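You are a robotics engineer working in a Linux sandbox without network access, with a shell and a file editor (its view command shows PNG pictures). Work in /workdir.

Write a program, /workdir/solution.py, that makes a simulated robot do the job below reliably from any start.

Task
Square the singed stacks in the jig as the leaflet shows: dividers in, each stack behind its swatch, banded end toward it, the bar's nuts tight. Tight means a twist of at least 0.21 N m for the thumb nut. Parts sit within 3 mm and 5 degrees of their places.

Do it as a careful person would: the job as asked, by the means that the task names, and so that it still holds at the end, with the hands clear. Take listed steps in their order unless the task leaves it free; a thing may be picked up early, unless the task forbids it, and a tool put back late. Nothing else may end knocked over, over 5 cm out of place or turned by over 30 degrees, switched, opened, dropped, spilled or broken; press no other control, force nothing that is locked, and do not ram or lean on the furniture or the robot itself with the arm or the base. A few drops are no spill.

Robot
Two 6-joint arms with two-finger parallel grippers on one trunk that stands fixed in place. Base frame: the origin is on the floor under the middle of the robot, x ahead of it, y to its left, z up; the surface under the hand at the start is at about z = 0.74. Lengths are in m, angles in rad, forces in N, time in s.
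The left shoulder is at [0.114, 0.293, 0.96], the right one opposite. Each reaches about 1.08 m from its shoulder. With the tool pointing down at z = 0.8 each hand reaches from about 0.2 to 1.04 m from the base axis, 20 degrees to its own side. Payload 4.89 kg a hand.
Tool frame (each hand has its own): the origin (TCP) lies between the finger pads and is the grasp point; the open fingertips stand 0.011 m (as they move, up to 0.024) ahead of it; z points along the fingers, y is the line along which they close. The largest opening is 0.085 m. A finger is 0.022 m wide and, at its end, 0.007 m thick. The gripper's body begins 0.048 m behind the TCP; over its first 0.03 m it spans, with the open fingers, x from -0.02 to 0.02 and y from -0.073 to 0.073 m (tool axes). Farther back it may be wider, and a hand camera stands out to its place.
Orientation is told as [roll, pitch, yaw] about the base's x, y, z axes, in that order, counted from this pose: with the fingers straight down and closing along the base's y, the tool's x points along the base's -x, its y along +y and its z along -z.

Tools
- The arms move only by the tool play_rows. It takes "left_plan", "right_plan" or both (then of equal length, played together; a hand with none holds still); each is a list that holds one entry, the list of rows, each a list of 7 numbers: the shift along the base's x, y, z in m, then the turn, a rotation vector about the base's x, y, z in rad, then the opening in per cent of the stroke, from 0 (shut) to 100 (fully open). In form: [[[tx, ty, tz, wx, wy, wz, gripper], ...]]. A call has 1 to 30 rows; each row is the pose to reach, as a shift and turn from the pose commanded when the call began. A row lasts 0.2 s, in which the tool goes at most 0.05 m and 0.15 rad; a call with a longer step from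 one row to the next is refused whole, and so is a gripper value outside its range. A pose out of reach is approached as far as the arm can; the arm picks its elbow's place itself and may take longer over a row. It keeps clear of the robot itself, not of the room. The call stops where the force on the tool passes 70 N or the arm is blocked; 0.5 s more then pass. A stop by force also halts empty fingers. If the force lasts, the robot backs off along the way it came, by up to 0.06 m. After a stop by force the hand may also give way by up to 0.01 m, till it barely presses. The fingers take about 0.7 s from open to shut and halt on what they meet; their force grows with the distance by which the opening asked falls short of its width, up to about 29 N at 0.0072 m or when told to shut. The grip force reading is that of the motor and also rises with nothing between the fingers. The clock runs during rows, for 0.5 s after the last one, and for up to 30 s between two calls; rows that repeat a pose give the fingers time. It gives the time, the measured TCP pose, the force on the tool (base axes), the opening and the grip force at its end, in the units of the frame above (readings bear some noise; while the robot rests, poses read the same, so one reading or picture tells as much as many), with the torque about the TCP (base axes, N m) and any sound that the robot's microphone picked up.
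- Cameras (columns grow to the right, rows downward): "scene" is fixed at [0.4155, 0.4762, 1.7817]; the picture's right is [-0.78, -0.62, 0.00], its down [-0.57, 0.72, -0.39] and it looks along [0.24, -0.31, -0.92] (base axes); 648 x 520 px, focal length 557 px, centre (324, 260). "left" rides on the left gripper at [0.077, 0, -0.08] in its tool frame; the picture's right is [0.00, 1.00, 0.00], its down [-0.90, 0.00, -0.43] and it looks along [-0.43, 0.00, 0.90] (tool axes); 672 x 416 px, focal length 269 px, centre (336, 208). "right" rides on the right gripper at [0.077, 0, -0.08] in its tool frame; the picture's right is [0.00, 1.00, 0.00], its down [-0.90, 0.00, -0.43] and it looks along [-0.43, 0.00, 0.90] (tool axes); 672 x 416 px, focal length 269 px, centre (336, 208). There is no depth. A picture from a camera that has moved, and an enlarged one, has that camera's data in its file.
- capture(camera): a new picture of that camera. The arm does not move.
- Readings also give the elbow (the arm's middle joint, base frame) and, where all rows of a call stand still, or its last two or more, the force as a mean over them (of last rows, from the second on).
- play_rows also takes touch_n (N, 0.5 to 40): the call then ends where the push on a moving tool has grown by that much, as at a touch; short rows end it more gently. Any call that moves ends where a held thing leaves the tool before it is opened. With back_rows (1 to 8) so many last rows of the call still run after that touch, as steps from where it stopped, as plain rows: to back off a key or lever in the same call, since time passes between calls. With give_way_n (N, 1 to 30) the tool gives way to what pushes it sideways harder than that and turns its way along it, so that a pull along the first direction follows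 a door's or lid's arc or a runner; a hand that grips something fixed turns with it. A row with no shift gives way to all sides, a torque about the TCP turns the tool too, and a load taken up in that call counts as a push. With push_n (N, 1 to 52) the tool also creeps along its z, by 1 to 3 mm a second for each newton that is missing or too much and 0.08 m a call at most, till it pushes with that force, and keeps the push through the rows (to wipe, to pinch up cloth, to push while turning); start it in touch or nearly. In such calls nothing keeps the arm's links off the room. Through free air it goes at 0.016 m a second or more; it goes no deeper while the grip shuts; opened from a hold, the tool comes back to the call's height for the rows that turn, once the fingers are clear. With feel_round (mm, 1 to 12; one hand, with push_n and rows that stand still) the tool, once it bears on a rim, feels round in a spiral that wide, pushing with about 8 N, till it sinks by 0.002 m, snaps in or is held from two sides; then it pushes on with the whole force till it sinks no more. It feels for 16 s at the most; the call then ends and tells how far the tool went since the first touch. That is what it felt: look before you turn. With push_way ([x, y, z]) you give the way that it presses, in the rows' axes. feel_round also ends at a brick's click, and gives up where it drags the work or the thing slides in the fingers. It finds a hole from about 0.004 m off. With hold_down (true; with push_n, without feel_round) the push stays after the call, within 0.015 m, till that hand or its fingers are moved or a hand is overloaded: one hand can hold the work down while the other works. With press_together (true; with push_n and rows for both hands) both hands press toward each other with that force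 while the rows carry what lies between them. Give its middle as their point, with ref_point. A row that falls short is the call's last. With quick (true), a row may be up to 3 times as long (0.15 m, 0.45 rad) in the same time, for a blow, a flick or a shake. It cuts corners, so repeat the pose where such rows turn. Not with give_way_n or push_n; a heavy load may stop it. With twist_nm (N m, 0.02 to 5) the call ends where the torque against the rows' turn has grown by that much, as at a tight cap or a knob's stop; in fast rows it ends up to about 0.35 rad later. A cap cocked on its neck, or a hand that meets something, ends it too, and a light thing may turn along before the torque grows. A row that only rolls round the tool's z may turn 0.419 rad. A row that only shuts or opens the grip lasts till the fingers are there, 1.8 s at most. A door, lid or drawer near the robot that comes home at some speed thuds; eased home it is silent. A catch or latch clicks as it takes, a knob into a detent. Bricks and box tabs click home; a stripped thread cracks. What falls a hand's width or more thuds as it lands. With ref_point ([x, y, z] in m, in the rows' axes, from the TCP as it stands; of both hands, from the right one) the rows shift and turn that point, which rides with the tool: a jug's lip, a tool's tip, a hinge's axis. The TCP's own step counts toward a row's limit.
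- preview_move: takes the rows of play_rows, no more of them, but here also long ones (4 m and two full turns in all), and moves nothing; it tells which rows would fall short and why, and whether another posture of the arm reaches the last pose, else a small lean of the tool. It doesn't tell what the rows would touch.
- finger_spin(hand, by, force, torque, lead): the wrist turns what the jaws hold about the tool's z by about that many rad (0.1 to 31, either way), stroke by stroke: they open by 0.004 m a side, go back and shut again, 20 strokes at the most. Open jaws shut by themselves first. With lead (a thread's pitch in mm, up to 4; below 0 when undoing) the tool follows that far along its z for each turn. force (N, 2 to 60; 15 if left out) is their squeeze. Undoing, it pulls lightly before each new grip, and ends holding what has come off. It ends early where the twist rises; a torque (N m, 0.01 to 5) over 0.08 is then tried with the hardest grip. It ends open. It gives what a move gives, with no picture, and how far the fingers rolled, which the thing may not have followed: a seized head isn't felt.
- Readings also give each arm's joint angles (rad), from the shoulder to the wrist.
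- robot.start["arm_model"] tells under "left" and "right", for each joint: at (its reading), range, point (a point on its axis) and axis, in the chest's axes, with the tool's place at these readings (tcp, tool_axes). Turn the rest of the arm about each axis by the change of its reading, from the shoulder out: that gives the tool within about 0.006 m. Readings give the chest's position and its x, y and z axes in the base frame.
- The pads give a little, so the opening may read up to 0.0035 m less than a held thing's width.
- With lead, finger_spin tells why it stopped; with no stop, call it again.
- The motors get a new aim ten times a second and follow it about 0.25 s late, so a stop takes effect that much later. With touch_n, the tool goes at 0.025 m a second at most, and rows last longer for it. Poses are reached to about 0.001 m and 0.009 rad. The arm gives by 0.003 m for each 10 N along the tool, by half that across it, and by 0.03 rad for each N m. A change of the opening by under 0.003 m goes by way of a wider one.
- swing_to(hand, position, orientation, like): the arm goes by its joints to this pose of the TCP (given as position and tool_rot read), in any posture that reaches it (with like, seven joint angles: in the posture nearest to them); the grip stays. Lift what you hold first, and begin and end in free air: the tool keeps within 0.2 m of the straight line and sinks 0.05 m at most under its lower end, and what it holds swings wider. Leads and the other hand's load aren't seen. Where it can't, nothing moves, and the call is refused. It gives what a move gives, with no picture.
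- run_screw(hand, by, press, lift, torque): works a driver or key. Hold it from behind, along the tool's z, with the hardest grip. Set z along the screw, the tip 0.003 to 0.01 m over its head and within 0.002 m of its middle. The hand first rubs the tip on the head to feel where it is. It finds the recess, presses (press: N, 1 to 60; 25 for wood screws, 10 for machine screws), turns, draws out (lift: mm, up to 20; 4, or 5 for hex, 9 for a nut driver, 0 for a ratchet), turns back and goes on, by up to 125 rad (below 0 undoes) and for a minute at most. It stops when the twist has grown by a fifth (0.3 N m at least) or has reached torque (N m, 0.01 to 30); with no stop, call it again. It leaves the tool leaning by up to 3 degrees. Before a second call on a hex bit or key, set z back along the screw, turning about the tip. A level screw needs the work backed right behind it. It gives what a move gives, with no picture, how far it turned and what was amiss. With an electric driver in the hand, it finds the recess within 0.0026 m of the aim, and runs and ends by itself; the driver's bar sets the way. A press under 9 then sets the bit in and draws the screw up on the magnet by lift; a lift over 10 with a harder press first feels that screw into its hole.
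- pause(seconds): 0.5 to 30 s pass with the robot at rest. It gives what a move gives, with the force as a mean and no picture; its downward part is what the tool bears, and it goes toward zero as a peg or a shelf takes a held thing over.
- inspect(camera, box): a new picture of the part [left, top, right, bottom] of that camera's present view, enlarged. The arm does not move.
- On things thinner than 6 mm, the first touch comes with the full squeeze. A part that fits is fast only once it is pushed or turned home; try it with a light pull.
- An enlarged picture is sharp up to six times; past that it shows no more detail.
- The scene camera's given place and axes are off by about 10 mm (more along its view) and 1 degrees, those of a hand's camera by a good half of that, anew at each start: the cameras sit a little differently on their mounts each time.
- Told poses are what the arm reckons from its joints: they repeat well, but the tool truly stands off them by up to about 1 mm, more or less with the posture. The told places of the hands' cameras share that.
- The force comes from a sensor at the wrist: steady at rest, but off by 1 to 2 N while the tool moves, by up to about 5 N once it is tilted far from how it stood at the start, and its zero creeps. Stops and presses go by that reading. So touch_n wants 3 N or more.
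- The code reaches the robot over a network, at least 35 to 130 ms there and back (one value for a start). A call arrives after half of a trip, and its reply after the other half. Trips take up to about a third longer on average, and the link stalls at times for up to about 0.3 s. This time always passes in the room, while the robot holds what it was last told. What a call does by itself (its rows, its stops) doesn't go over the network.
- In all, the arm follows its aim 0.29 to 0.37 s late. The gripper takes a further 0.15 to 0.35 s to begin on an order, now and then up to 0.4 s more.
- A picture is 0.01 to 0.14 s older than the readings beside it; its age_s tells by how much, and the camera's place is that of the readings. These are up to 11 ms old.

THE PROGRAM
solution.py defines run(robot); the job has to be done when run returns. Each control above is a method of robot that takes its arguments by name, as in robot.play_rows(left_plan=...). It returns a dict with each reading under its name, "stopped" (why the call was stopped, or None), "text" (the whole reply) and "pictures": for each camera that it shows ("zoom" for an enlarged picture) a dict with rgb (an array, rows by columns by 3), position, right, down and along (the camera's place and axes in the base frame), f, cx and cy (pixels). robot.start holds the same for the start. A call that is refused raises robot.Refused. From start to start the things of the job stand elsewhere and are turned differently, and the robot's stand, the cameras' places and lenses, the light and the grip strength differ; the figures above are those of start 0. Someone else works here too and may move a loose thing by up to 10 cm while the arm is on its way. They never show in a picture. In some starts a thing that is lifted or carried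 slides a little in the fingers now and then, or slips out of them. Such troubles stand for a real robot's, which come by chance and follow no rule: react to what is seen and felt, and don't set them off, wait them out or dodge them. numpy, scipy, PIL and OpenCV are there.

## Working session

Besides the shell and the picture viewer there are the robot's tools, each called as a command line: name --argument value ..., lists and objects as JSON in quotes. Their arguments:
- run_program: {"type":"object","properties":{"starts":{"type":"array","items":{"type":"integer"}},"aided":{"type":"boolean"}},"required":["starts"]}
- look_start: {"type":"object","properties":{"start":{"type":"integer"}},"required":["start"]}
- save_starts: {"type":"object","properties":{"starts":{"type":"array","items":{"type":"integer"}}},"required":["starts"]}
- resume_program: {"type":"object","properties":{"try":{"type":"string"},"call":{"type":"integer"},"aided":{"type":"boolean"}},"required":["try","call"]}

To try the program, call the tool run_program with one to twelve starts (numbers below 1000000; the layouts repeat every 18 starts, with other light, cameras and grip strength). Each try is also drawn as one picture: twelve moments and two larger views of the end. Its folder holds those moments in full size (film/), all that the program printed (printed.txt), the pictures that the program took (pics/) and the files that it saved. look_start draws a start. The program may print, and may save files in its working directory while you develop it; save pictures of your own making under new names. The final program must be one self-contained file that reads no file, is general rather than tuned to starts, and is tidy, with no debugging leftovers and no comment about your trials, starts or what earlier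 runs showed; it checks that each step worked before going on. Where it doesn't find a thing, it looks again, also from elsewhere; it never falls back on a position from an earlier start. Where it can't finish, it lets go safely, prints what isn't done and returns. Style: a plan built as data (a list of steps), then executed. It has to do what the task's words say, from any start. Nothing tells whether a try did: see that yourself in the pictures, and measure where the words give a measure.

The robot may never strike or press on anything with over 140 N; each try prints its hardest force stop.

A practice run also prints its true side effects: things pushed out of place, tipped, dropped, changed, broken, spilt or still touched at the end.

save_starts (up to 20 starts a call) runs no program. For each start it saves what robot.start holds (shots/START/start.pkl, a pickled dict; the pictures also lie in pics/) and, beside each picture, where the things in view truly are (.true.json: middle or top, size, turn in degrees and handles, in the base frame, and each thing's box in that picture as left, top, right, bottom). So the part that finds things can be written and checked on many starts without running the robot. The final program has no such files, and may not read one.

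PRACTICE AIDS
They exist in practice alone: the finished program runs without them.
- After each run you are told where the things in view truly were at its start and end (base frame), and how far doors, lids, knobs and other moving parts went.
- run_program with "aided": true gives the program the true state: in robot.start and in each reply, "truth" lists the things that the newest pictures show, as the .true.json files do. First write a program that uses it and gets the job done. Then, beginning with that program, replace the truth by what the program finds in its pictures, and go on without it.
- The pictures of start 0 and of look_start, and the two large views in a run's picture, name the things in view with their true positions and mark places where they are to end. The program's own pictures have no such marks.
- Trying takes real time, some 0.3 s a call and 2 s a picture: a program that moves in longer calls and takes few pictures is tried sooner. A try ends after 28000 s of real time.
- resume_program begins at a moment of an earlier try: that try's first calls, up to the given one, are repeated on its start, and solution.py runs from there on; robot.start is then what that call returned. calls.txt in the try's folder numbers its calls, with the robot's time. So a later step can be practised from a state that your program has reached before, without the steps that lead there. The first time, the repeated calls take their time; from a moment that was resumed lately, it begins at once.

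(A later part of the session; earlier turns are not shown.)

```bash
cd /workdir && cat src/25_hunt.py src/30_arm.py
```

```text
class Terrain:
    """How high things stand over each millimetre of the table."""

    def __init__(self, things, floor=0.0):
        corners = np.vstack([thing.corners for thing in things])[:, :2]
        self.origin = corners.min(0) - 40 * MM
        self.heights = np.full(self.cells(corners.max(0) + 40 * MM)[::-1], floor, np.float32)
        self.grown = {}
        for thing in things:
            for cloud, planes in zip(thing.shape.solids.clouds, thing.shape.solids.planes):
                self.add(carry(thing.pose, cloud), planes @ inverse(thing.pose))

    def cells(self, places):
        return np.rint((places - self.origin) / MM).astype(np.int32)

    def add(self, corners, planes):
        cells = self.cells(corners[:, :2])
        low, high = cells.min(0), cells.max(0) + 1
        covered = cv2.fillConvexPoly(np.zeros((high - low)[::-1], np.uint8), cv2.convexHull(cells - low), 1)
        x, y = np.meshgrid(*(self.origin[axis] + np.arange(low[axis], high[axis]) * MM for axis in (0, 1)))
        tops = np.min([-(a * x + b * y + d) / c for a, b, c, d in planes if c > 0.1], 0)
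        patch = self.heights[low[1]:high[1], low[0]:high[0]]
        np.maximum(patch, covered * np.minimum(tops, corners[:, 2].max()), out=patch, casting="unsafe")

    def shortfall(self, points, margin_mm):
        """How far the points must rise to clear everything by the margin; below 0 if they do."""
        if margin_mm not in self.grown:
            kernel = cv2.getStructuringElement(cv2.MORPH_ELLIPSE, (2 * abs(margin_mm) + 1,) * 2)
            self.grown[margin_mm] = (cv2.dilate if margin_mm > 0 else cv2.erode)(self.heights, kernel)
        cells = np.clip(self.cells(points[..., :2]), 0, np.array(self.heights.shape[::-1]) - 1)
        return (self.grown[margin_mm][cells[..., 1], cells[..., 0]] + margin_mm * MM - points[..., 2]).max(-1)

    def margin(self, points):
        """The widest of a few margins, in mm, that the points keep."""
        return next((margin for margin in (6, 4, 2, 1) if self.shortfall(points, margin) < 0), 0)


class Hunt:
    """A search for a thing that may lie any way up, among things whose places are known.

    Many random poses are drawn where the views show its colour, and the best of them climb by random steps.
    """

    # Poses kept, tries for each, and length of a step in mm.
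    ROUNDS = [(2400, 8, 10), (1200, 12, 8), (600, 20, 6), (200, 40, 5), (200, 40, 4), (200, 40, 3), (80, 60, 2), (40, 80, 1.3)]

    def __init__(self, thing, views, others, table):
        def few(values, count):
            return np.float32(values[np.linspace(0, len(values) - 1, min(count, len(values))).astype(int)])

        self.thing, self.shape, self.views, self.others, self.table = thing, thing.shape, views, others, table
        self.random = np.random.default_rng(len(views))
        self.points, self.tangents = (few(values, 100) for values in self.shape.all_edges)
        self.core, self.skin = few(self.shape.core, 24), few(self.shape.skin, 150)
        self.weights = edge_weights(self.shape, self.points, self.tangents)
        self.ways = np.float32(unit(self.random.normal(size=(200, 3))))
        self.facing = np.array([~self.shape.solids.hide(self.points, way, -0.5 * MM) for way in self.ways * 10])
        self.terrain = Terrain(others, table)
        self.layers = []
        for view in views:
            depths = view.depths(others)
            explained = view.depths([other for other in others if other.colour == thing.colour]) < depths + MM
            colour = view.likeness(thing.colour) * (0.3 + 0.7 * view.novelty()) * np.where(explained & (depths < 9), 0.5, 1)
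            self.layers.append((view, depths, np.float32(colour)))

    def seeds(self, cells, count):
        """Random poses that rest on the terrain over the cells, most of them with a face downward."""
        voxels = np.vstack([np.c_[cells, np.full(len(cells), self.table + height)] for height in np.arange(0.01, 0.2, 0.02)])
        voxels = voxels[np.abs(self.terrain.shortfall(voxels[:, None], 8) + 0.035) < 0.05]
        votes, voters = np.ones(len(voxels)), 0
        for view, depths, colour in self.layers:
            rows, columns, shown = view.spot(carry(inverse(view.pose), voxels), depths)
            votes[shown] *= cv2.dilate(colour, np.ones((5, 5)))[rows, columns][shown] + 0.01
            voters = voters + shown
        chances = votes ** (5 / np.maximum(voters, 1)) * np.minimum(voters, 2) ** 3 + 1e-12
        voxels = self.random.choice(voxels, count, p=chances / chances.sum())
        hull = ConvexHull(self.shape.solids.corners)
        areas = np.linalg.norm(np.cross(*np.diff(hull.points[hull.simplices], axis=1).transpose(1, 0, 2)), axis=1)
        ups = self.random.choice(np.vstack([UP, -hull.equations[:, :3]]), count, p=np.r_[0.2, 0.8 * areas / areas.sum()])
        ups = unit(ups + self.random.normal(size=(count, 3)) * self.random.choice([0, 0.1, 0.4], (count, 1)))
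        aheads = unit(np.cross(ups, self.random.normal(size=(count, 3))))
        places = np.tile(np.eye(4), (count, 1, 1))
        places[:, :3, :3] = np.stack([aheads, np.cross(ups, aheads), ups], 1)
        places[:, :3, 3] = voxels - (places[:, :3, :3] @ self.random.choice(self.core, count)[..., None])[..., 0]
        places[:, 2, 3] += in_batches(lambda batch: self.terrain.shortfall(carry_each(batch, self.skin), -3), places) + 6 * MM
        return places

    def rate(self, places, slack):
        """How well each pose agrees with the edges, the colours and the terrain, from 0 to 1."""
        on_edges = edges_shown = in_colour = core_shown = 0
        for view, depths, colour in self.layers:
            relative = np.float32(inverse(view.pose) @ places)
            rows, columns, shown = view.spot(carry_each(relative, self.core), depths)
            if shown.any():
                in_colour, core_shown = in_colour + (colour[rows, columns] * shown).sum(1), core_shown + shown.sum(1)
                axes = relative[:, :3, :3]
                toward_eye = -carry_each(relative, np.float32([self.shape.middle])) @ axes
                _, misses, shown = view.edge_misses(carry_each(relative, self.points), self.tangents @ axes.transpose(0, 2, 1), depths)
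                shown &= self.facing[(toward_eye[:, 0] @ self.ways.T).argmax(1)]
                on_edges = on_edges + (np.clip(1 - misses / slack, 0, 1) * shown) @ self.weights
                edges_shown = edges_shown + shown @ self.weights
        points = carry_each(places, self.skin)
        unrest = np.maximum(self.terrain.shortfall(points, -5), 0) + np.maximum(-self.terrain.shortfall(points, 10) - 12 * MM, 0)
        return (on_edges / (edges_shown + 0.4 * self.weights.sum()) * (0.1 + in_colour / (core_shown + 0.3 * len(self.core)))
                * np.exp(-unrest / (15 * MM)))

    def climb(self, places, tries, step):
        """Moves each pose to the best of some tries round it. Returns the poses, the best first."""
        half = (self.shape.high - self.shape.low) / 2
        steps = self.random.normal(size=(len(places), tries, 6)) * step / np.r_[1, 1, 1, np.sqrt(half @ half - half ** 2)]
        steps *= self.random.random(steps.shape) < 0.5
        steps[:, :1] = 0
        tried = places[:, None] @ about(self.shape.middle, twists(steps.reshape(-1, 6))).reshape(-1, tries, 4, 4)
        scores = in_batches(lambda batch: self.rate(batch, 2 * MM + 1.2 * step), tried.reshape(-1, 4, 4)).reshape(-1, tries)
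        return tried[np.arange(len(tried)), scores.argmax(1)][np.argsort(-scores.max(1))]

    def distinct(self, places, count):
        """The first few of the poses that put the thing in different rooms."""
        found, clouds = [], carry_each(places, self.shape.solids.corners)
        while len(places) and len(found) < count:
            found.append(places[0])
            apart = np.linalg.norm(clouds[:, :, None] - clouds[0], axis=-1).min(2).max(1) > 10 * MM
            places, clouds = places[apart], clouds[apart]
        return np.array(found)

    def run(self, cells, guess):
        """The likeliest finds as (certainty, thing), the best first."""
        places = np.concatenate([self.climb(self.seeds(cells, 40000), 1, 10 * MM)[:2400], np.tile(guess, (10, 1, 1))])
        half_turns = about(self.shape.middle, twists(np.c_[np.zeros((3, 3)), np.pi * np.eye(3)]))
        for number, (kept, tries, step) in enumerate(self.ROUNDS):
            if number:
                places = places[:kept]
            if number == 4 and self.shape.period == 360:
                places = np.concatenate([places, np.repeat((self.distinct(places, 6)[:, None] @ half_turns).reshape(-1, 4, 4), 5, 0)])
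            places = self.climb(places, tries, step * MM)
        finds = [Thing(self.shape, self.thing.colour, place) for place in [*self.distinct(places, 6), guess]]
        finds = [(fit_freely(find, self.views, self.others), find) for find in finds]
        return sorted([entry for entry in finds if not overlaps(entry[1], self.others)], key=lambda entry: -entry[0])


# --------------------------------------------------------------------- arm

class Arm:
    """One arm: its reach, its moves and its latest readings."""

    STROKE = 0.0852

    def __init__(self, robot, side):
        self.robot, self.side = robot, side
        self.reply = robot.start
        self.opening = self.width
        model = robot.start["arm_model"][side]
        points = np.array(model["point"]) + robot.start["chest position"]
        axes, tcp = np.array(model["axis"]), np.add(model["tcp"], robot.start["chest position"])
        wrist = points[6] + axes[6] * ((points[5] - points[6]) @ axes[6])
        self.base = points[0]
        self.upper, self.fore = (np.linalg.norm(np.cross(points[j] - points[i], axes[1])) for i, j in ((1, 3), (3, 4)))
        self.wrist_length = abs((wrist - points[4]) @ axes[5])
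        self.hand_length = np.linalg.norm(wrist - tcp)
        self.sideways = (wrist - self.base) @ axes[1]
        self.roll_limit = model["range"][6][1]

    def reading(self, name):
        return self.reply[f"{self.side}_{name}"]

    @property
    def pose(self):
        rotation = Rotation.from_euler("xyz", self.reading("tool_rot")).as_matrix()
        return pose(self.reading("position"), rotation) @ POINTING_DOWN

    @property
    def width(self):
        return self.reading("grip_width")

    def posture(self, tool):
        """For a tool pose: reach to spare, the last joint's angle, and points along wrist and forearm."""
        x_axis, _, z_axis, tcp = tool[:3].T
        wrist = tcp - self.hand_length * z_axis
        out = wrist - self.base
        bearing = np.arctan2(out[1], out[0]) - np.arcsin(np.clip(self.sideways / np.hypot(*out[:2]), -1, 1))
        across = np.array([-np.sin(bearing), np.cos(bearing), 0])
        link = unit(np.cross(z_axis, across))
        bend = wrist - self.wrist_length * link
        hinge = bend - across * self.sideways
        spare = self.upper + self.fore - np.linalg.norm(hinge - self.base)
        roll = np.arctan2(np.cross(link, x_axis) @ z_axis, -link @ x_axis)
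        links = [wrist + 0.06 * z_axis, wrist, (wrist + bend) / 2, bend, (bend + hinge) / 2, hinge,
                 *(hinge + part * (self.base - hinge) for part in (0.1, 0.2, 0.3))]
        return spare, roll, np.array(links)

    def reaches(self, tool, spare=0.003):
        has, roll, _ = self.posture(tool)
        return has > spare and abs(roll) < self.roll_limit - 0.1

    def within_reach(self, tool):
        """The pose, drawn toward the shoulder as far as the arm's reach asks."""
        inward = unit((self.base - tool[:3, 3]) * (1, 1, 0))
        return shift(*inward * 1.2 * max(0, 0.002 - self.posture(tool)[0])) @ tool

    def route(self, start, goal, stride=1.0):
        """Tool poses along a straight line, yawing the way round that the last joint allows."""
        def split(tool):
            yaw = np.arctan2(-tool[0, 1], tool[1, 1])
            return yaw, turn(z=-yaw) @ pose(rotation=tool[:3, :3])

        (yaw, tilt), (goal_yaw, goal_tilt) = split(start), split(goal)
        sweep = wrap(goal_yaw - yaw)
        sweep += 2 * np.pi * round((self.posture(goal)[1] - self.posture(start)[1] - sweep) / (2 * np.pi))
        lean, way = rotvec(goal_tilt @ tilt.T), goal[:3, 3] - start[:3, 3]
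        rows = max(np.linalg.norm(way) / 0.045, (abs(sweep) + np.linalg.norm(lean)) / 0.14) / stride
        pace = np.ones(int(rows) + 2)
        pace[0] = pace[-1] = 0.5
        return [pose(start[:3, 3] + part * way) @ turn(z=yaw + part * sweep) @ turn(*(part * lean)) @ tilt
                for part in np.cumsum(pace) / pace.sum()]

    def call(self, control, **arguments):
        self.reply = getattr(self.robot, control)(**arguments)
        return self.reply["stopped"] or next((name for name in self.reply if "out of reach" in name), None)

    def play(self, rows, **options):
        """Plays rows of shift and turn at the present opening; tells why they were stopped, if they were."""
        percent = float(np.clip(100 * self.opening / self.STROKE, 0, 100))
        plan = [[*map(float, row), percent] for row in rows]
        return self.call("play_rows", **{f"{self.side}_plan": [plan]}, **options)

    def follow(self, route, start=None):
        """Plays a route of tool poses. start is the present pose, where a picture told it more finely."""
        here = self.pose if start is None else start
        for first in range(0, len(route), 29):
            leg = route[first:first + 29]
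            rows = [[*(tool[:3, 3] - here[:3, 3]), *rotvec(tool @ inverse(here))] for tool in leg]
            stopped = self.play(rows + rows[-1:])
            if stopped:
                raise Setback(f"the arm was stopped on its way: {stopped}")
            here = leg[-1]

    def move(self, goal, start=None, stride=1.0):
        self.follow(self.route(self.pose if start is None else start, goal, stride), start)

    def feel(self, way, legs, touch):
        """Goes one way by legs of (length, step) until the push grows by touch. Tells whether it did."""
        steps = np.concatenate([np.full(count, length / count) for length, step in legs if length > 0
                                for count in [int(np.ceil(length / step))]])
        for first in range(0, len(steps), 30):
            if self.play([[*way * length, 0, 0, 0] for length in np.cumsum(steps[first:first + 30])], touch_n=touch):
                return True
        return False

    def grip(self, opening):
        self.opening = min(opening, self.STROKE)
        self.play([[0] * 6] * 4)
```

```bash
cd /workdir && cat src/40_plan.py
```

```text
# -------------------------------------------------------- grasps and moves

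@dataclass
class Grasp:
    """The tool's pose in a thing's frame, the thing's width there, and what speaks against the grasp.

    lever runs from where the pads touch to the centre of mass, in breadths of that contact.
    blindness counts only where the grasp is to seat the thing.
    """
    hold: np.ndarray
    width: float
    lever: np.ndarray
    cost: float
    blindness: float = np.inf

    def hand(self, play):
        return hand_points(round(self.width / MM), round(min(self.width + play, Arm.STROKE) / MM))


PAD = block(span(10 * MM, 2 * MM), [0], -np.arange(1, 38, 2) * MM)
SIDEWAYS = pose(rotation=[[0, 0, -1], [-1, 0, 0], [0, 1, 0]])
HEFT = {DIVIDER: 0.35, STACK: 0.6, BAR: 0.6, NUT: 0.0}
BLINDNESS = {DIVIDER: 1.5, STACK: 1.5, BAR: 8.0}
# Where the fingers can span a thing's height: slopes in degrees and places along it in mm.
CROSSINGS = {DIVIDER: ([0], span(70, 10)), STACK: ([13, 17, 21], np.arange(-56, -20, 4)), BAR: ([0], span(60, 20))}


def grasp_at(shape, tips, width, touching):
    """The grasp with the fingertips at this pose and these points of the pads on the thing."""
    mass = shape.middle + ((0, -7.5 * MM, 3 * MM) if shape is STACK else 0)
    contact = touching.mean(0)
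    breadth = 2 * np.linalg.norm(touching - contact, axis=1).mean()
    return Grasp(tips @ shift(z=-finger_reach(width)), width, (mass - contact) / breadth, 3.5 * (1 - len(touching) / len(PAD)))


def blindness(shape, hold):
    """How poorly the hand's camera would see where a held thing ends."""
    points, tangents = shape.outline
    ends = points[(np.abs(tangents[:, 0]) > 0.9) & (np.abs(np.abs(points[:, 1]) - 0.105) < 0.025)]
    eye = np.array([77, 0, -80]) * MM
    sights = carry(inverse(hold), ends) - eye
    angles = np.arctan2(sights[:, 0], sights[:, 2]) / DEG
    slant = unit(ends[angles.argmax()] - carry(hold, eye))[1]
    return BLINDNESS[shape] * (1 if angles.max() > 8 else min(1, 1.5 * slant ** 2)) + 0.3 * (angles.min() < -60)


def thickness_grasps(shape):
    """Grasps across the thickness: from above and, where the underside differs, from below."""
    sides = [pose(), about(shape.middle, turn(x=np.pi))][:1 + (shape.period == 360)]
    leans = [lean * DEG for lean in span(70, 5) if abs(lean) >= 40 or lean % 10 == 0]
    for side, y in itertools.product(sides, span(shape.high[1] - 14 * MM, 6 * MM)):
        column = block([0], [y], np.arange(0, 0.12, 0.5 * MM))
        top = column[shape.solids.distance(carry(side, column)) < 1e-6][:, 2].max()
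        for lean, half_turn in itertools.product(leans, (0, 1)):
            depths = [12 * (1 - np.cos(lean)) - 11 * np.sin(abs(lean))] if shape is BAR else [0, 5, 10, 15, 20, 25]
            for depth in depths:
                tips = (side @ shift(0, y, top - depth * MM) @ turn(x=lean) @ turn(z=(half_turn + 0.5) * np.pi)
                        @ POINTING_DOWN @ shift(z=12 * MM))
                touching = carry(tips, PAD)[shape.solids.distance(carry(tips, PAD)) < 0]
                if len(touching) >= 40:
                    grasp = grasp_at(shape, tips, 2 * shape.high[0], touching)
                    grasp.blindness = blindness(shape, grasp.hold)
                    yield grasp


def height_grasps(shape):
    """Grasps across the height, for a thing that lies on its side."""
    half, leans = shape.high[0], np.array([0, 15, 30, 35, 40, 45, 50, 55, -15, -30, -35, -40, -45, -50, -55]) * DEG
    for slope, place, lean, side in itertools.product(*CROSSINGS[shape], leans, (1, -1)):
        outline = carry(turn(x=-slope * DEG), shape.edges[0])
        for depth, half_turn in itertools.product(np.arange(2 * half - 3.5 * MM, 9 * MM, -3 * MM), (0, 1)):
            tips = (shift(side * (half - depth + 11 * MM * np.sin(abs(lean))), place * MM)
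                    @ turn(z=lean + (side < 0) * np.pi) @ SIDEWAYS @ turn(z=half_turn * np.pi))
            touching = carry(tips, PAD)[np.abs(carry(tips, PAD)[:, 0]) < half]
            between = outline[np.abs(outline[:, 1] - touching[:, 1].mean()) < np.ptp(touching[:, 1]) / 2 + 2.5 * MM, 2]
            width, centred = np.ptp(between), turn(x=slope * DEG) @ shift(z=(between.min() + between.max()) / 2)
            if width < Arm.STROKE - 3.5 * MM:
                grasp = grasp_at(shape, centred @ tips, width, carry(centred, touching))
                grasp.cost += max(width - 76 * MM, 0) / (3 * MM)
                yield grasp


def nut_grasps():
    """Grasps across the rim. Only those along the axis can screw it on."""
    axis = block([0], [0], np.linspace(0, NUT.high[2], 17))
    tries = [(0, 0, 4.25), *itertools.product((-60, -45, -25, 25, 45, 60), (-4, 0, 4), (-3, 0, 3))]
    for yaw, (lean, aside, deep) in itertools.product(range(0, 360, 15), tries):
        tips = shift(*NUT.middle) @ turn(z=yaw * DEG) @ turn(y=lean * DEG) @ POINTING_DOWN @ shift(aside * MM, 0, deep * MM)
        x, _, z = carry(inverse(tips), axis).T
        held = np.mean((np.abs(x) < 11 * MM) & (z < 0))
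        if held > 0.3:
            yield Grasp(tips @ shift(z=-finger_reach(29 * MM)), 29 * MM, np.zeros(3), 3 * (1 - held), np.inf if lean else 0)


@functools.lru_cache
def grasps(shape):
    return list(nut_grasps() if shape is NUT else itertools.chain(thickness_grasps(shape), height_grasps(shape)))


class Ground:
    """Where the table or a board is bare, going by colour, within an outline that is known to lie on the table."""

    STEP = 5 * MM

    def __init__(self, views, things, outline, table):
        self.origin = outline.min_bound - 2 * self.STEP
        self.grid = np.dstack(np.meshgrid(*(np.arange(low, high + 2 * self.STEP, self.STEP)
                                            for low, high in zip(self.origin, outline.max_bound)), indexing="ij"))
        self.inside = -(self.grid @ outline.equations[:, :2].T + outline.equations[:, 2]).max(-1)
        self.room, self.level = np.zeros((2, *self.inside.shape))
        depths = [cv2.erode(view.depths(things), np.ones((7, 7))) for view in views]
        for colour, level in (("grey", table), ("green", table + BOARD)):
            points, votes = np.dstack([self.grid, np.full(self.inside.shape, level)]), 0
            for view, in_front in zip(views, depths):
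                rows, columns, shown = view.spot(carry(inverse(view.pose), points), in_front)
                votes = votes + shown * (view.likeness(colour)[rows, columns] - 0.6)
            bare = (votes > 0) & (self.inside > 0)
            self.room[bare] = cv2.distanceTransform(np.uint8(bare), cv2.DIST_L2, 3)[bare] * self.STEP
            self.level[bare] = level

    def places(self, shape, stance):
        """Poses in which a shape in this stance has bare ground under it, and how unsafe each is."""
        points = carry(stance, shape.skin)
        centring = shift(*-carry(stance, shape.middle)[:2], -points[:, 2].min())
        foot = carry(centring, points[points[:, 2] < points[:, 2].min() + GUIDES])
        spots = np.dstack([self.grid, self.level])[::4, ::4][self.room[::4, ::4] > 15 * MM]
        places = (twists(np.c_[spots, 0 * spots])[:, None] @ nudges(about_z=np.arange(0, 360, 30) * DEG)).reshape(-1, 4, 4)
        cells = np.rint((carry_each(places, foot[::3])[..., :2] - self.origin) / self.STEP).astype(int)
        under = tuple(np.clip(cells, 0, np.array(self.room.shape) - 1).transpose(2, 0, 1))
        room, inside = self.room[under].min(1), self.inside[under].min(1)
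        costs = np.maximum(1 - room / (25 * MM), 0) + 2 * np.maximum(1 - inside / 0.1, 0)
        return (places @ centring @ stance)[room > 9 * MM], costs[room > 9 * MM]


@dataclass
class Move:
    """Taking a thing by a grasp to a goal: its seat (final), or a place to stand for a while."""
    thing: Thing
    grasp: Grasp
    goal: np.ndarray
    cost: float
    final: bool


MARGIN_COST = {6: 0, 4: 0.2, 2: 0.7, 1: 2.0, 0: np.inf}
PLAY_TO_TAKE, PLAY_TO_LEAVE, STAND_OFF = 9 * MM, 5 * MM, 0.09
# How a thing may be set down on its way to its seat, from the last stop to the first: upright, on end or tipping, flat.
STANCES = {
    DIVIDER: [[pose()], [turn(x=90 * DEG), turn(x=-90 * DEG)], [turn(y=90 * DEG), turn(y=-90 * DEG)]],
    STACK: [[pose()], [turn(x=86.1 * DEG)], [turn(y=90 * DEG), turn(y=-90 * DEG)]],
    BAR: [[pose()], [turn(y=45 * DEG), turn(y=-45 * DEG)]],
    NUT: [[pose()]],
}


class Planner:
    """Finds the moves of one thing among obstacles."""

    def __init__(self, arm, thing, obstacles, table, ground):
        self.arm, self.thing, self.shape, self.table, self.ground = arm, thing, thing.shape, table, ground
        self.terrain, self.grasps = Terrain(obstacles), grasps(thing.shape)
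        self.approaches = np.array([grasp.hold[:3, 2] for grasp in self.grasps])
        self.torques = np.cross([grasp.hold[:3, 1] for grasp in self.grasps], [grasp.lever for grasp in self.grasps])

    def stance_costs(self, place):
        """For each grasp, how awkward the hand's lean and the load's pull on the pads are with the thing at this pose."""
        leans = np.arccos(np.clip(-self.approaches @ place[2, :3], -1, 1)) / DEG
        pulls = HEFT[self.shape] * np.abs(self.torques @ place[2, :3]) ** 1.5
        return np.where(leans < 72, (leans / 40) ** 2 + pulls, np.inf) / 2

    def suits(self, place, grasp):
        """Whether the hand keeps clear of the thing itself and of what it rests on."""
        thing, tool, hand = Thing(self.shape, "", place), place @ grasp.hold, grasp.hand(PLAY_TO_TAKE)
        floor = min(thing.corners[:, 2].min(), self.table + GUIDES)
        return (carry(tool, hand)[:, 2].min() > floor + 1.2 * MM
                and self.shape.solids.distance(carry(grasp.hold, HAND_BODY)).min() > 5 * MM
                and (upright(place) or Terrain([thing]).shortfall(carry(tool @ shift(z=-STAND_OFF), hand), 6) < 0))

    def room_cost(self, place, grasp, play):
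        """How tight it is for the arm to work the fingers with the thing at this pose, and to come and go."""
        tool = place @ grasp.hold
        path = [tool] if upright(place) else [tool @ shift(z=-back) for back in np.linspace(0, STAND_OFF, 5)]
        if carry(tool, HAND_BODY)[:, 2].min() < self.table + GUIDES + 3 * MM:
            return np.inf
        if not all(self.arm.reaches(stop) for stop in (tool, path[-1], shift(z=0.13) @ tool)):
            return np.inf
        spare, _, links = self.arm.posture(tool)
        balls = (links[:, None] + JOINT_BALL).reshape(-1, 3)
        if self.terrain.shortfall(balls, 6) > 0 or balls[:, 2].min() < self.table + GUIDES:
            return np.inf
        hand = carry_each(np.array(path), grasp.hand(play)).reshape(-1, 3)
        return MARGIN_COST[self.terrain.margin(hand)] + max(0, 1 - spare / 0.015)

    def moves(self, start, goals, goal_costs, final):
        """Moves from a start to goals of one stance, the handiest first."""
        costs = np.array([grasp.cost + (grasp.blindness if final else 0) for grasp in self.grasps])
        costs += self.stance_costs(start) + self.stance_costs(goals[0])
        found, bound = [], np.inf
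        for cost, grasp in ((costs[index], self.grasps[index]) for index in np.argsort(costs)):
            if cost >= bound:
                break
            cost += min(self.room_cost(start, grasp, PLAY_TO_TAKE), 1 + self.room_cost(start, grasp, PLAY_TO_LEAVE)) \
                if self.suits(start, grasp) else np.inf
            if cost < bound and self.suits(goals[0], grasp):
                for goal, goal_cost in zip(goals, goal_costs):
                    total = cost + goal_cost + self.room_cost(goal, grasp, PLAY_TO_LEAVE)
                    total += 0.05 * np.linalg.norm(rotvec(inverse(start) @ goal))
                    found.append(Move(self.thing, grasp, goal, total, final))
                    bound = min(bound, total if final else total - goal_cost - 0.7)
        return sorted([move for move in found if move.cost < np.inf], key=lambda move: move.cost)

    def parkings(self, start, stances):
        """Moves from a start to bare ground, in any of the stances."""
        found = []
        for stance in stances if self.ground else []:
            places, costs = self.ground.places(self.shape, stance)
            if len(places):
                points = carry_each(places, self.shape.skin[::7])
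                costs += sum(0.7 * (self.terrain.shortfall(points, margin) > 0) for margin in (25, 50))
                costs += np.where(self.terrain.shortfall(points, 12) > 0, np.inf, 0)
                costs += 2 * np.linalg.norm(places[:, :2, 3] - start[:2, 3], axis=1)
                costs += 10 * np.maximum(np.linalg.norm(places[:, :2, 3] - self.arm.base[:2], axis=1) - 0.75, 0)
                best = np.argsort(costs)[:240]
                found += self.moves(start, places[best], costs[best], final=False)
        return sorted(found, key=lambda move: move.cost)

    def first_move(self, start, seats, stops=3):
        """The first move on a way from a start to one of the seats, with at most so many stops; None if there is none."""
        direct = self.moves(start, seats, np.zeros(len(seats)), final=True)
        if direct:
            return direct[0]
        for later_stops, stances in enumerate(STANCES[self.shape][:stops]):
            for move in self.parkings(start, stances)[:12:2]:
                tipping = self.shape is BAR and later_stops
                if tipping or self.first_move(move.goal, seats, later_stops):
                    return move
        return None

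    def move_aside(self):
        """A move to bare ground, as near to upright as can be; None if there is none."""
        return next((move for stances in STANCES[self.shape] for move in self.parkings(self.thing.pose, stances)), None)
```

```bash
cd /workdir && cat src/50_job.py
```

```text
# --------------------------------------------------------------------- job

PARTS = [(DIVIDER, "red")] * 3 + [(STACK, colour) for colour in ("blue", "brown", "black", "grey")] \
    + [(NUT, "brass")] * 2 + [(BAR, "steel")]
SURE = 0.56
LOOK_Z = 1.06
PARKED = shift(0.34, -0.38, 1.15) @ POINTING_DOWN
# Distance and bearing (degrees) from the shoulder.
LOOKOUTS = [(0.52, -5), (0.76, 5), (0.74, -22), (0.58, -52), (0.55, -32)]
MORE_LOOKOUTS = [(0.66, -58), (0.4, -40), (0.66, -38), (0.79, -8), (0.65, 22)]
# Yaw, pitch and roll in degrees.
SIDES = [(-135, 10, 0), (-80, -20, 0), (-45, 25, 0), (0, 0, 22), (45, -15, 0), (120, 15, 0)]
# How far over its seat a thing meets the first thing that guides it in.
MOUTHS = {DIVIDER: (WALL - FLOOR) * MM, STACK: DIVIDER.high[2], BAR: (STUD_TIP - SHOULDER) * MM,
          NUT: (STUD_TIP - SHOULDER) * MM - BAR.high[2]}
THREAD_PITCH_MM, TIGHT_NM = 1.25, 0.3


class Job:
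    """What is known of the table, and the steps of the work."""

    def __init__(self, robot):
        self.robot = robot
        self.arm, self.idle = Arm(robot, "left"), Arm(robot, "right")
        self.camera = Camera(inverse(self.arm.pose) @ camera_pose(robot.start["pictures"]["left"]))
        self.mounts, self.first_pictures = [], {}
        self.things, self.snags, self.bays = [], [], {}
        self.jig = self.outline = self.ground = None
        self.move = self.held = self.in_hand = self.origin = None

    @property
    def table(self):
        return self.jig.pose[2, 3]

    @property
    def parts(self):
        return [thing for thing in self.things if thing.shape in MOUTHS]

    # ---- moving and looking

    def clear_heights(self, route):
        """For each tool pose, the TCP's height at which the arm and its load clear everything.

        A load is carried low. The empty hand keeps above any standing part, wherever that may be.
        """
        if not self.things:
            return np.full(len(route), LOOK_Z)
        terrain = Terrain(without(self.things, self.held), self.table + (GUIDES if self.held else BOARD + STACK.high[2]))
        body = hand_points(*(5 * round(opening / 0.005) for opening in (self.arm.width, max(self.arm.opening, 0.015))))
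        if self.held:
            body = np.vstack([body, carry(self.in_hand, self.held.shape.skin)])
        joints = [(self.arm.posture(tool)[2][:, None] + JOINT_BALL).reshape(-1, 3) for tool in route]
        return np.array([tool[2, 3] + terrain.shortfall(np.vstack([carry(tool, body), balls]), 14)
                         for tool, balls in zip(route, joints)])

    def travel(self, goal):
        """Goes straight up, across over whatever stands between, and straight down to a tool pose."""
        start, pace = self.arm.pose, 2 if self.held else 4
        route = [start] + self.arm.route(start, goal, 0.21)
        heights = np.maximum(maximum_filter1d(self.clear_heights(route), 9), [tool[2, 3] for tool in route])
        heights = np.minimum(np.maximum.accumulate(heights), np.maximum.accumulate(heights[::-1])[::-1])
        steps = np.arange(len(route))
        heights = (heights - 6 * MM * np.abs(steps[:, None] - steps)).max(1)
        across = [self.arm.within_reach(raised(route[step], heights[step])) for step in [*steps[:-1:pace], -1]]
        self.arm.follow(self.arm.route(start, across[0], pace / 4) + across + self.arm.route(across[-1], goal, pace / 4))

    def look(self, zoom=1.0):
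        if zoom == 1:
            picture = self.robot.capture(camera="left")["pictures"]["left"]
        else:
            centre = np.array([self.robot.start["pictures"]["left"][name] for name in ("cx", "cy")])
            box = np.r_[centre - centre / zoom, centre + centre / zoom].round().astype(int).tolist()
            picture = self.robot.inspect(camera="left", box=box)["pictures"]["zoom"]
        return View(picture, self.camera, self.arm.width)

    def look_at(self, target, yaw, pitch=10 * DEG, roll=0.0, height=LOOK_Z, zoom=1.0):
        """Takes a picture centred on a point, leaning outward as far as the arm's reach asks."""
        outward = unit(np.cross(target - self.arm.base, UP))
        for lean in np.arange(0, 60, 5) * DEG:
            tool = turn(*(outward * lean)) @ turn(z=yaw) @ turn(x=roll) @ turn(y=pitch) @ POINTING_DOWN
            _, _, sightline, eye = (tool @ self.camera.mount)[:3].T
            tool[:3, 3] = target - eye + sightline * (height + eye[2] - target[2]) / min(sightline[2], -0.3)
            if self.arm.reaches(tool, 0.02):
                self.travel(tool)
                break
        return self.look(zoom)

    def look_closely(self, thing):
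        """Views of a thing from three sides."""
        bearing = np.arctan2(*(thing.middle - self.arm.base)[1::-1])
        return [self.look_at(thing.middle, bearing + side, pitch, zoom=1.5) for side, pitch in ((-1.6, 0), (0, 0.2), (1.6, 0))]

    def look_round(self, lookouts):
        views = []
        for distance, bearing in lookouts:
            self.travel(shift(*self.arm.base[:2], 1.15) @ turn(z=bearing * DEG) @ shift(x=distance) @ POINTING_DOWN)
            view = self.look()
            view.earlier = self.first_pictures.get((distance, bearing))
            self.first_pictures.setdefault((distance, bearing), view.rgb)
            self.mounts.append(untwist(inverse(self.camera.mount) @ inverse(self.arm.pose) @ view.told))
            views.append(view)
        return views

    def cells(self, centre=None, radius=1.1):
        """Places on the table to search: round a centre, or all within the arm's reach."""
        cells = block(span(radius, 7 * MM), span(radius, 7 * MM))
        cells = cells[np.linalg.norm(cells, axis=1) < radius] + (self.arm.base if centre is None else centre)[:2]
        return cells[cells[:, 0] > 0.2]

    # ---- finding things at the start

    def survey(self):
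        """Clears the idle arm away, finds the jig, calibrates the camera on it, and finds the parts."""
        if self.outline:
            return
        self.things, self.mounts, self.camera.error = [], [], pose()
        self.idle.move(raised(self.idle.pose, PARKED[2, 3]))
        self.idle.move(PARKED)
        views = self.look_round(LOOKOUTS)
        self.camera.mount = self.camera.mount @ twist(np.mean(self.mounts, 0))
        self.camera.grey = grey_of(views)
        close_views = self.find_jig(views) or self.find_jig(self.look_round(MORE_LOOKOUTS))
        if not close_views:
            raise Setback("the jig is not to be seen")
        self.read_swatches(close_views)
        missing = self.find_parts(PARTS + [(LEAFLET, "white")], views, self.cells(self.jig.middle, 0.56))
        if missing:
            missing = self.find_parts(missing, views + self.look_round(MORE_LOOKOUTS), self.cells())
        for shape, colour in missing:
            if shape is not LEAFLET:
                raise Setback(f"a {colour} {shape.name} is not to be seen")
        self.outline = ConvexHull(np.vstack([thing.corners for thing in self.things])[:, :2])

    def find_jig(self, views):
        """Finds the jig and calibrates the camera on it. Returns the close views taken, if that worked."""
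        stances = [shift(z=TABLE_Z + rise) for rise in span(15 * MM, 15 * MM)]
        guesses = [(sight(Thing(JIG, "wooden", place @ turn(z=angle)), view, 15 * MM), view) for view in views
                   for place in search(JIG, "wooden", [view], self.cells(), stances, 1) for angle in (0, np.pi)]
        if not guesses:
            return None
        (jig, _), _ = max(guesses, key=lambda guess: guess[0][1] * len(guess[1].visible_edges(guess[0][0], [])[0]))
        target = np.r_[jig.pose[:2, 3], TABLE_Z + 0.04]
        close_views = [self.look_at(target, *np.multiply(side, DEG), zoom=1.5) for side in SIDES]
        results = []
        for angle in (0, np.pi):
            self.camera.error = pose()
            guess = Thing(JIG, "wooden", shift(*target[:2], TABLE_Z) @ turn(z=heading(jig.pose) + angle))
            results.append((np.median(calibrate(guess, close_views + views)), guess, self.camera.error))
        share, self.jig, self.camera.error = max(results, key=lambda result: result[0])
        if share < 0.6:
            self.camera.error = pose()
            return None
        self.things.append(self.jig)
        return close_views

    def read_swatches(self, views):
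        """Tells from the swatches' colours which stack belongs in which bay."""
        def match(colour, bay):
            spots = carry(self.jig.pose, block(bay + span(9, 3), [-97], [WALL + 0.2]) * MM)
            marks = [view.likeness(colour)[rows[shown], columns[shown]] for view in views
                     for rows, columns, shown in [view.lookup(view.project(spots))]]
            return np.concatenate(marks).mean()

        colours = [colour for shape, colour in PARTS if shape is STACK]
        matches = {(colour, bay): match(colour, bay) for colour in colours for bay in BAYS}
        order = max(itertools.permutations(colours), key=lambda order: sum(matches[pair] for pair in zip(order, BAYS)))
        self.bays = dict(zip(order, BAYS))

    def find_parts(self, wanted, views, cells):
        """Adds the wanted things that the views show; returns those that they do not."""
        missing, candidates = [], {}
        for shape, colour in wanted:
            if (shape, colour) not in candidates:
                stances = [shift(z=self.table + rise) for rise in (0, BOARD)[:1 + (shape is not LEAFLET)]]
                candidates[shape, colour] = detect(shape, colour, views, cells, self.things, stances)
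            found = [thing for sureness, thing in candidates[shape, colour] if sureness > (0.3 if shape is LEAFLET else SURE)
                     and thing not in self.things and not overlaps(thing, self.things)]
            self.things += found[:1]
            missing += [] if found else [(shape, colour)]
        return missing

    # ---- finding things again after a setback

    def take_stock(self):
        """Looks over the whole table and finds whatever is not where it was."""
        views = self.look_round(LOOKOUTS)
        views += self.follow_jig(views)
        last = [self.move.thing] if self.move else []
        lost = last + [thing for thing in without(self.parts, *last) if certainty(thing, views, self.things) < SURE]
        for lookouts, radius in (([], 0.3), (MORE_LOOKOUTS, 0.7)):
            views += self.look_round(lookouts if lost else [])
            for thing in list(lost):
                if self.find_again(thing, views, without(self.things, *lost), radius):
                    lost.remove(thing)
        for thing in lost:
            if thing.seat is None:
                raise GiveUp(f"the {thing} is not to be found on the table")
        self.ground = Ground(views, self.things, self.outline, self.table)

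    def follow_jig(self, views):
        """Finds where the jig and all that is seated in it are now. Returns the close views taken."""
        jig, before = self.jig, self.jig.pose
        finds = [(certainty(jig, views, self.things), jig)]
        if finds[0][0] < SURE:
            finds += [find for find in detect(JIG, jig.colour, views, self.cells(jig.middle, 0.16), [], [shift(z=self.table)])
                      if abs(heading(inverse(before) @ find[1].pose)) < 1]
        copy = Thing(JIG, jig.colour, max(finds, key=lambda find: find[0])[1].pose)
        close_views = self.look_closely(copy)
        for _ in range(2):
            for thing in [jig] + [part for part in self.parts if part.seat is not None]:
                thing.pose = copy.pose @ inverse(before) @ thing.pose
            before = copy.pose
            fit(copy, close_views, without(self.things, jig))
        return close_views

    def find_again(self, thing, views, known, radius):
        """Hunts for a thing, and notes whether it is in a seat. Tells whether it was found."""
        finds = Hunt(thing, views, known, self.table).run(self.cells(thing.middle, radius), thing.pose)
        if not finds:
            return False
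        guess, close_views = finds[0][1], self.look_closely(finds[0][1])
        finds = Hunt(guess, close_views, known, self.table).run(self.cells(guess.middle, 0.12), guess.pose)
        if not finds or finds[0][0] < SURE:
            return False
        thing.pose, was_seated, thing.seat = finds[0][1].pose, thing.seat is not None, None
        for seat in self.seats(thing):
            distance, angle = self.misfit(thing, seat)
            if distance < 4.5 * MM and angle < 4 * DEG and (was_seated or thing.shape is not NUT and self.sits(thing, seat, close_views)):
                thing.seat = seat
        return True

    # ---- seats

    def seats(self, thing):
        """The free poses, in the jig's frame, in which a thing may end."""
        if thing.shape is STACK:
            return [shift(self.bays[thing.colour] * MM, 0, FLOOR * MM)]
        if thing.shape is BAR:
            return [shift(0, STUDS[0][1] * MM, SHOULDER * MM) @ turn(z=side * np.pi / 2) for side in (-1, 1)]
        if thing.shape is DIVIDER:
            seats = [shift(x * MM, 0, FLOOR * MM) @ turn(z=angle) for x in SLOTS for angle in (0, np.pi)]
        else:
            seats = [shift(x * MM, y * MM, SHOULDER * MM + BAR.high[2]) @ turn(z=angle * DEG)
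                     for x, y in STUDS for angle in range(0, 360, 30)]
        taken = [other.seat[:3, 3] for other in self.parts if other.shape is thing.shape and other.seat is not None]
        return [seat for seat in seats if not any(np.allclose(seat[:3, 3], place) for place in taken)]

    def misfit(self, thing, seat):
        """How far a thing is from a seat, in m and in rad."""
        error = inverse(self.jig.pose @ seat) @ thing.pose
        angle = np.arccos(min(error[2, 2], 1)) if thing.shape is NUT else np.linalg.norm(rotvec(error))
        return np.linalg.norm(carry(error, thing.shape.middle) - thing.shape.middle), angle

    def sits(self, thing, seat, views):
        """Measures whether a thing sits in a seat."""
        thing.pose = self.jig.pose @ seat
        starts = thing.pose @ nudges(y=span(5 * MM, 5 * MM), z=[0, 5 * MM])
        share = best_fit(thing, views, self.things, starts, freedom(3, 10, 3, 1.5, 1, 1))
        distance, angle = self.misfit(thing, seat)
        return share > SURE and distance < 2.8 * MM and angle < 3 * DEG

    def check_seat(self, thing, seat):
        """Looks from two heights whether a thing sits in its seat."""
        yaw = np.arctan2(-self.arm.pose[0, 1], self.arm.pose[1, 1])
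        views = [self.look(), self.look_at(thing.middle, yaw, height=1.02)]
        self.refit(self.jig, views, STANDING)
        if not self.sits(thing, seat, views):
            raise Setback(f"the {thing} does not sit as it should")
        thing.seat = seat

    # ---- planning

    def planner(self, thing, *left_out):
        return Planner(self.arm, thing, without(self.things, thing, *left_out) + self.snags, self.table, self.ground)

    def plan(self, thing, seats):
        """The next move toward seating a thing: its own, or that of a loose thing that is in its way."""
        seats, core = self.jig.pose @ np.array(seats), carry(thing.pose, thing.shape.core)
        loose = [other for other in without(self.parts, thing) if other.seat is None]
        loose.sort(key=lambda other: other.shape.solids.distance(carry(inverse(other.pose), core)).min())
        for other in loose:
            if Terrain([other]).shortfall(core, 0) > 0 and (move := self.planner(other).move_aside()):
                return move
        if move := self.planner(thing).first_move(thing.pose, seats):
            return move
        if self.snags:
            self.snags = []
            return self.plan(thing, inverse(self.jig.pose) @ seats)
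        for other in loose[:2]:
            if self.planner(thing, other).first_move(thing.pose, seats) and (move := self.planner(other).move_aside()):
                return move
        raise Setback(f"there is no room to take the {thing}")

    # ---- taking and setting down

    def refit(self, thing, views, leeway):
        """Refits a thing that should be where it was. Tells whether the views show it there."""
        known = thing.pose
        if fit(thing, views, self.things, leeway) * tint(thing, views, self.things) > SURE:
            return True
        thing.pose = known
        return False

    def grasp(self, move):
        """Looks at a thing from close by and shuts the fingers on it. Returns False if the look calls for a new plan."""
        self.move, thing, believed = move, move.thing, move.thing.pose
        tool, opening = believed @ move.grasp.hold, move.grasp.width + PLAY_TO_TAKE
        if upright(believed):
            self.arm.opening = self.arm.STROKE
            hover = raised(tool, max(*self.clear_heights([tool]), thing.corners[:, 2].max() + 0.06))
        else:
            self.arm.opening = opening
            hover = tool @ shift(z=-STAND_OFF)
        self.travel(hover)
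        view, way = self.look(), tool[:3, 3] - hover[:3, 3]
        if not self.refit(thing, [view], STANDING if upright(believed) else freedom(2, 2, 2, 1, 1, 1)):
            raise Setback(f"the {thing} is not where it was")
        if thing.distance_from(believed) > 4 * MM:
            return False
        hover, self.arm.opening = shift(*-way) @ thing.pose @ move.grasp.hold, opening
        self.arm.move(hover, start=view.tool)
        self.arm.grip(opening)
        if self.arm.feel(unit(way), [(np.linalg.norm(way), 5 * MM)], touch=6):
            tips = [shift(0, side * (opening / 2 + 4 * MM), finger_reach(opening)) for side in (-1, 1)]
            self.snags += [Thing(SNAG, "", self.arm.pose @ tip) for tip in tips]
            self.arm.move(hover, stride=0.5)
            raise Setback(f"the fingers met something on their way to the {thing}")
        self.arm.grip(0)
        self.held, self.in_hand, self.origin, self.snags = thing, inverse(move.grasp.hold), thing.pose, []
        if not self.holds():
            self.let_go()
            raise Setback(f"the fingers did not close on the {thing} as they should")
        return True

    def holds(self):
        return self.held is not None and -5 * MM < self.arm.width - self.move.grasp.width < 3 * MM

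    def check_grip(self):
        if not self.holds():
            raise Setback(f"the {self.held} has slipped from the fingers")

    def lift(self):
        low = self.arm.pose
        if self.arm.feel(UP, [(35 * MM, 5 * MM)], touch=12) and self.holds():
            self.arm.move(low, stride=0.1)
            self.let_go()
            raise Setback(f"the {self.move.thing} is caught on something")
        self.check_grip()

    def see_load(self):
        """Measures in one picture how the load sits in the fingers. Returns that view."""
        self.check_grip()
        view, thing, axes = self.look(), self.held, inverse(self.in_hand)
        thing.pose = expected = view.tool @ self.in_hand
        skew = 0.3 if abs(axes[0, 1]) > 0.9 or thing.shape is NUT else 2
        leeway = freedom(5, 1, 5, skew, 0.3 if thing.shape is NUT else 3, skew)
        share = fit(thing, [view], [], leeway, radii=(1.6, 0.9, 0.6), axes=axes)
        for least, step, count in ((0.8, 6, 1), (0.6, 4, 8)):
            if share < least:
                steps = span(count * step, step)
                starts = view.tool @ nudges(x=steps * MM, z=steps * MM, about_y=steps * 0.85 * DEG) @ self.in_hand
                if count > 1:
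                    starts = starts[np.argsort(-rate(thing, starts, view, view.visible_edges(thing, []), 4 * MM))[:12]]
                thing.pose = expected
                share = best_fit(thing, [view], [], starts, freedom(15, 1, 15, skew, 10, skew), axes)
        if share < 0.45:
            raise Setback(f"the {thing} is not seen in the fingers")
        self.in_hand = inverse(view.tool) @ thing.pose
        return view

    def line_up(self, goal, rise):
        """Brings the load to rest straight over a goal. Returns the last view of it."""
        over = shift(z=rise) @ goal
        self.travel(over @ inverse(self.in_hand))
        for _ in range(4):
            view = self.see_load()
            miss, tool = self.held.distance_from(over), over @ inverse(self.in_hand)
            grasp = replace(self.move.grasp, hold=inverse(self.in_hand))
            if miss > 10 * MM and self.planner(self.held).room_cost(goal, grasp, 0) == np.inf:
                raise Setback(f"the {self.held} has slid too far in the fingers")
            self.arm.move(tool, start=view.tool, stride=0.3)
            if miss < 2 * MM:
                return view
        raise Setback(f"the {self.held} keeps sliding in the fingers")

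    def height_over(self, goal):
        return (self.arm.pose @ self.in_hand)[2, 3] - goal[2, 3]

    def let_go(self):
        """Opens the fingers a little, draws them clear and opens them fully."""
        thing, had = self.held, self.holds()
        self.arm.grip(max(self.arm.width, self.move.grasp.width if had else 0) + PLAY_TO_LEAVE)
        if thing:
            thing.pose, self.held = self.arm.pose @ self.in_hand, None
        if had and not upright(thing.pose):
            self.arm.move(self.arm.within_reach(self.arm.pose @ shift(z=-STAND_OFF)), stride=0.15)
        here = self.arm.pose
        self.arm.move(self.arm.within_reach(raised(here, max(*self.clear_heights([here]), here[2, 3] + 0.03))), stride=0.4)
        self.arm.grip(self.arm.STROKE)

    def set_down(self, goal):
        """Stands the load on whatever is to bear it at the goal, and lets go."""
        self.line_up(goal, 25 * MM)
        landed = self.arm.feel(-UP, [(20 * MM, 4 * MM), (10 * MM, 0.7 * MM)], touch=4)
        self.check_grip()
        if not landed or self.height_over(goal) > 5 * MM:
            raise Setback(f"the {self.held} finds no footing")
        self.let_go()

    def insert(self, goal):
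        """Lowers the load into its seat, or a nut onto the start of its thread."""
        shape, mouth = self.held.shape, MOUTHS[self.held.shape]
        for offset in (0, 0, 2.5, -2.5, 5, -5) if shape is BAR else (0, 0, 0):
            view = self.line_up(goal @ shift(y=offset * MM), mouth + (5 if shape is NUT else 8) * MM)
            if support(self.jig, [view], self.things) < 0.4:
                raise Setback("the jig is not where it was")
            if shape is NUT:
                self.arm.feel(-UP, [(mouth + 2 * MM, 0.7 * MM)], touch=4)
            else:
                self.arm.feel(-UP, [(16 * MM, 2 * MM), (mouth - 11 * MM, 5 * MM), (6 * MM, 1 * MM)], touch=7)
            self.check_grip()
            if self.height_over(goal) < (mouth - 3 * MM if shape is NUT else 2.5 * MM):
                return
        raise Setback(f"the {self.held} does not go into its place")

    def tighten(self):
        """Runs the held nut down its stud until the twist has risen to the torque asked for."""
        nut, self.held = self.held, None
        for _ in range(6):
            stopped = self.arm.call("finger_spin", hand="left", by=31, lead=THREAD_PITCH_MM, torque=TIGHT_NM)
            nut.pose = self.arm.pose @ self.in_hand
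            if stopped and "torque" in stopped:
                return
        raise Setback(f"the {nut} does not come tight")

    # ---- the steps of the plan

    def carry_out(self, move, on_stud):
        thing, seat = move.thing, inverse(self.jig.pose) @ move.goal
        if not self.grasp(move):
            return
        if not on_stud:
            self.lift()
            (self.insert if move.final else self.set_down)(move.goal)
        if move.final:
            if thing.shape is NUT:
                self.tighten()
            self.let_go()
            self.check_seat(thing, seat)
        elif fit_freely(thing, self.look_closely(thing), self.things) < SURE:
            raise Setback(f"the {thing} did not stay where it was put")

    def fit_parts(self, shape, colour):
        """Seats every part of a kind: first one that has been handled already, else the farthest."""
        for _ in range(20):
            waiting = [thing for thing in self.parts if (thing.shape, thing.colour) == (shape, colour) and thing.seat is None]
            if not waiting:
                return
            thing = max(waiting, key=lambda thing: np.linalg.norm(thing.middle - self.arm.base) + (self.move is not None and thing is self.move.thing))
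            studs = [seat for seat in self.seats(thing) for offset in [(inverse(self.jig.pose @ seat) @ thing.pose)[:3, 3]]
                     if shape is NUT and np.hypot(*offset[:2]) < 4 * MM and -4 * MM < offset[2] < MOUTHS[NUT] - 3 * MM]
            move = self.plan(thing, studs or self.seats(thing))
            self.carry_out(move, bool(studs) and move.final)
        raise GiveUp(f"the {colour} {shape.name} does not get to its place")

    def stand_clear(self):
        """Sets any load down, where it was taken or else where it is, and lifts the open hand away."""
        self.arm.grip(self.arm.opening)
        if self.holds():
            with contextlib.suppress(Setback, self.robot.Refused):
                self.set_down(self.origin)
        if self.held and self.arm.width > 5 * MM:
            self.arm.feel(-UP, [(max(self.height_over(shift(z=self.table)), 0) + 0.05, 5 * MM)], touch=4)
        self.let_go()
        self.arm.move(self.arm.within_reach(raised(self.arm.pose, LOOK_Z)))

    def recover(self):
        self.stand_clear()
        if self.outline:
            self.take_stock()


PLAN = [
    ("look over the table", Job.survey),
    ("dividers into their slots", Job.fit_parts, DIVIDER, "red"),
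    ("blue stack behind its swatch", Job.fit_parts, STACK, "blue"),
    ("black stack behind its swatch", Job.fit_parts, STACK, "black"),
    ("brown stack behind its swatch", Job.fit_parts, STACK, "brown"),
    ("grey stack behind its swatch", Job.fit_parts, STACK, "grey"),
    ("clamp bar onto the studs", Job.fit_parts, BAR, "steel"),
    ("thumb nuts tight", Job.fit_parts, NUT, "brass"),
    ("hands clear", Job.stand_clear),
]
ATTEMPTS = 16


def run(robot):
    """Works through the plan. After a setback it takes stock and starts over; steps that still hold pass at once."""
    job, left = Job(robot), PLAN
    for attempt in range(ATTEMPTS):
        try:
            if attempt:
                job.recover()
            left = PLAN
            while left:
                _, step, *arguments = left[0]
                step(job, *arguments)
                left = left[1:]
            print("All steps are done.")
            return
        except (Setback, GiveUp, robot.Refused) as trouble:
            print(f"{left[0][0]}: {trouble}")
            if isinstance(trouble, GiveUp):
                break
    with contextlib.suppress(Setback, robot.Refused):
        job.stand_clear()
    print("Not done: " + "; ".join(name for name, *_ in left[:-1]))
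```

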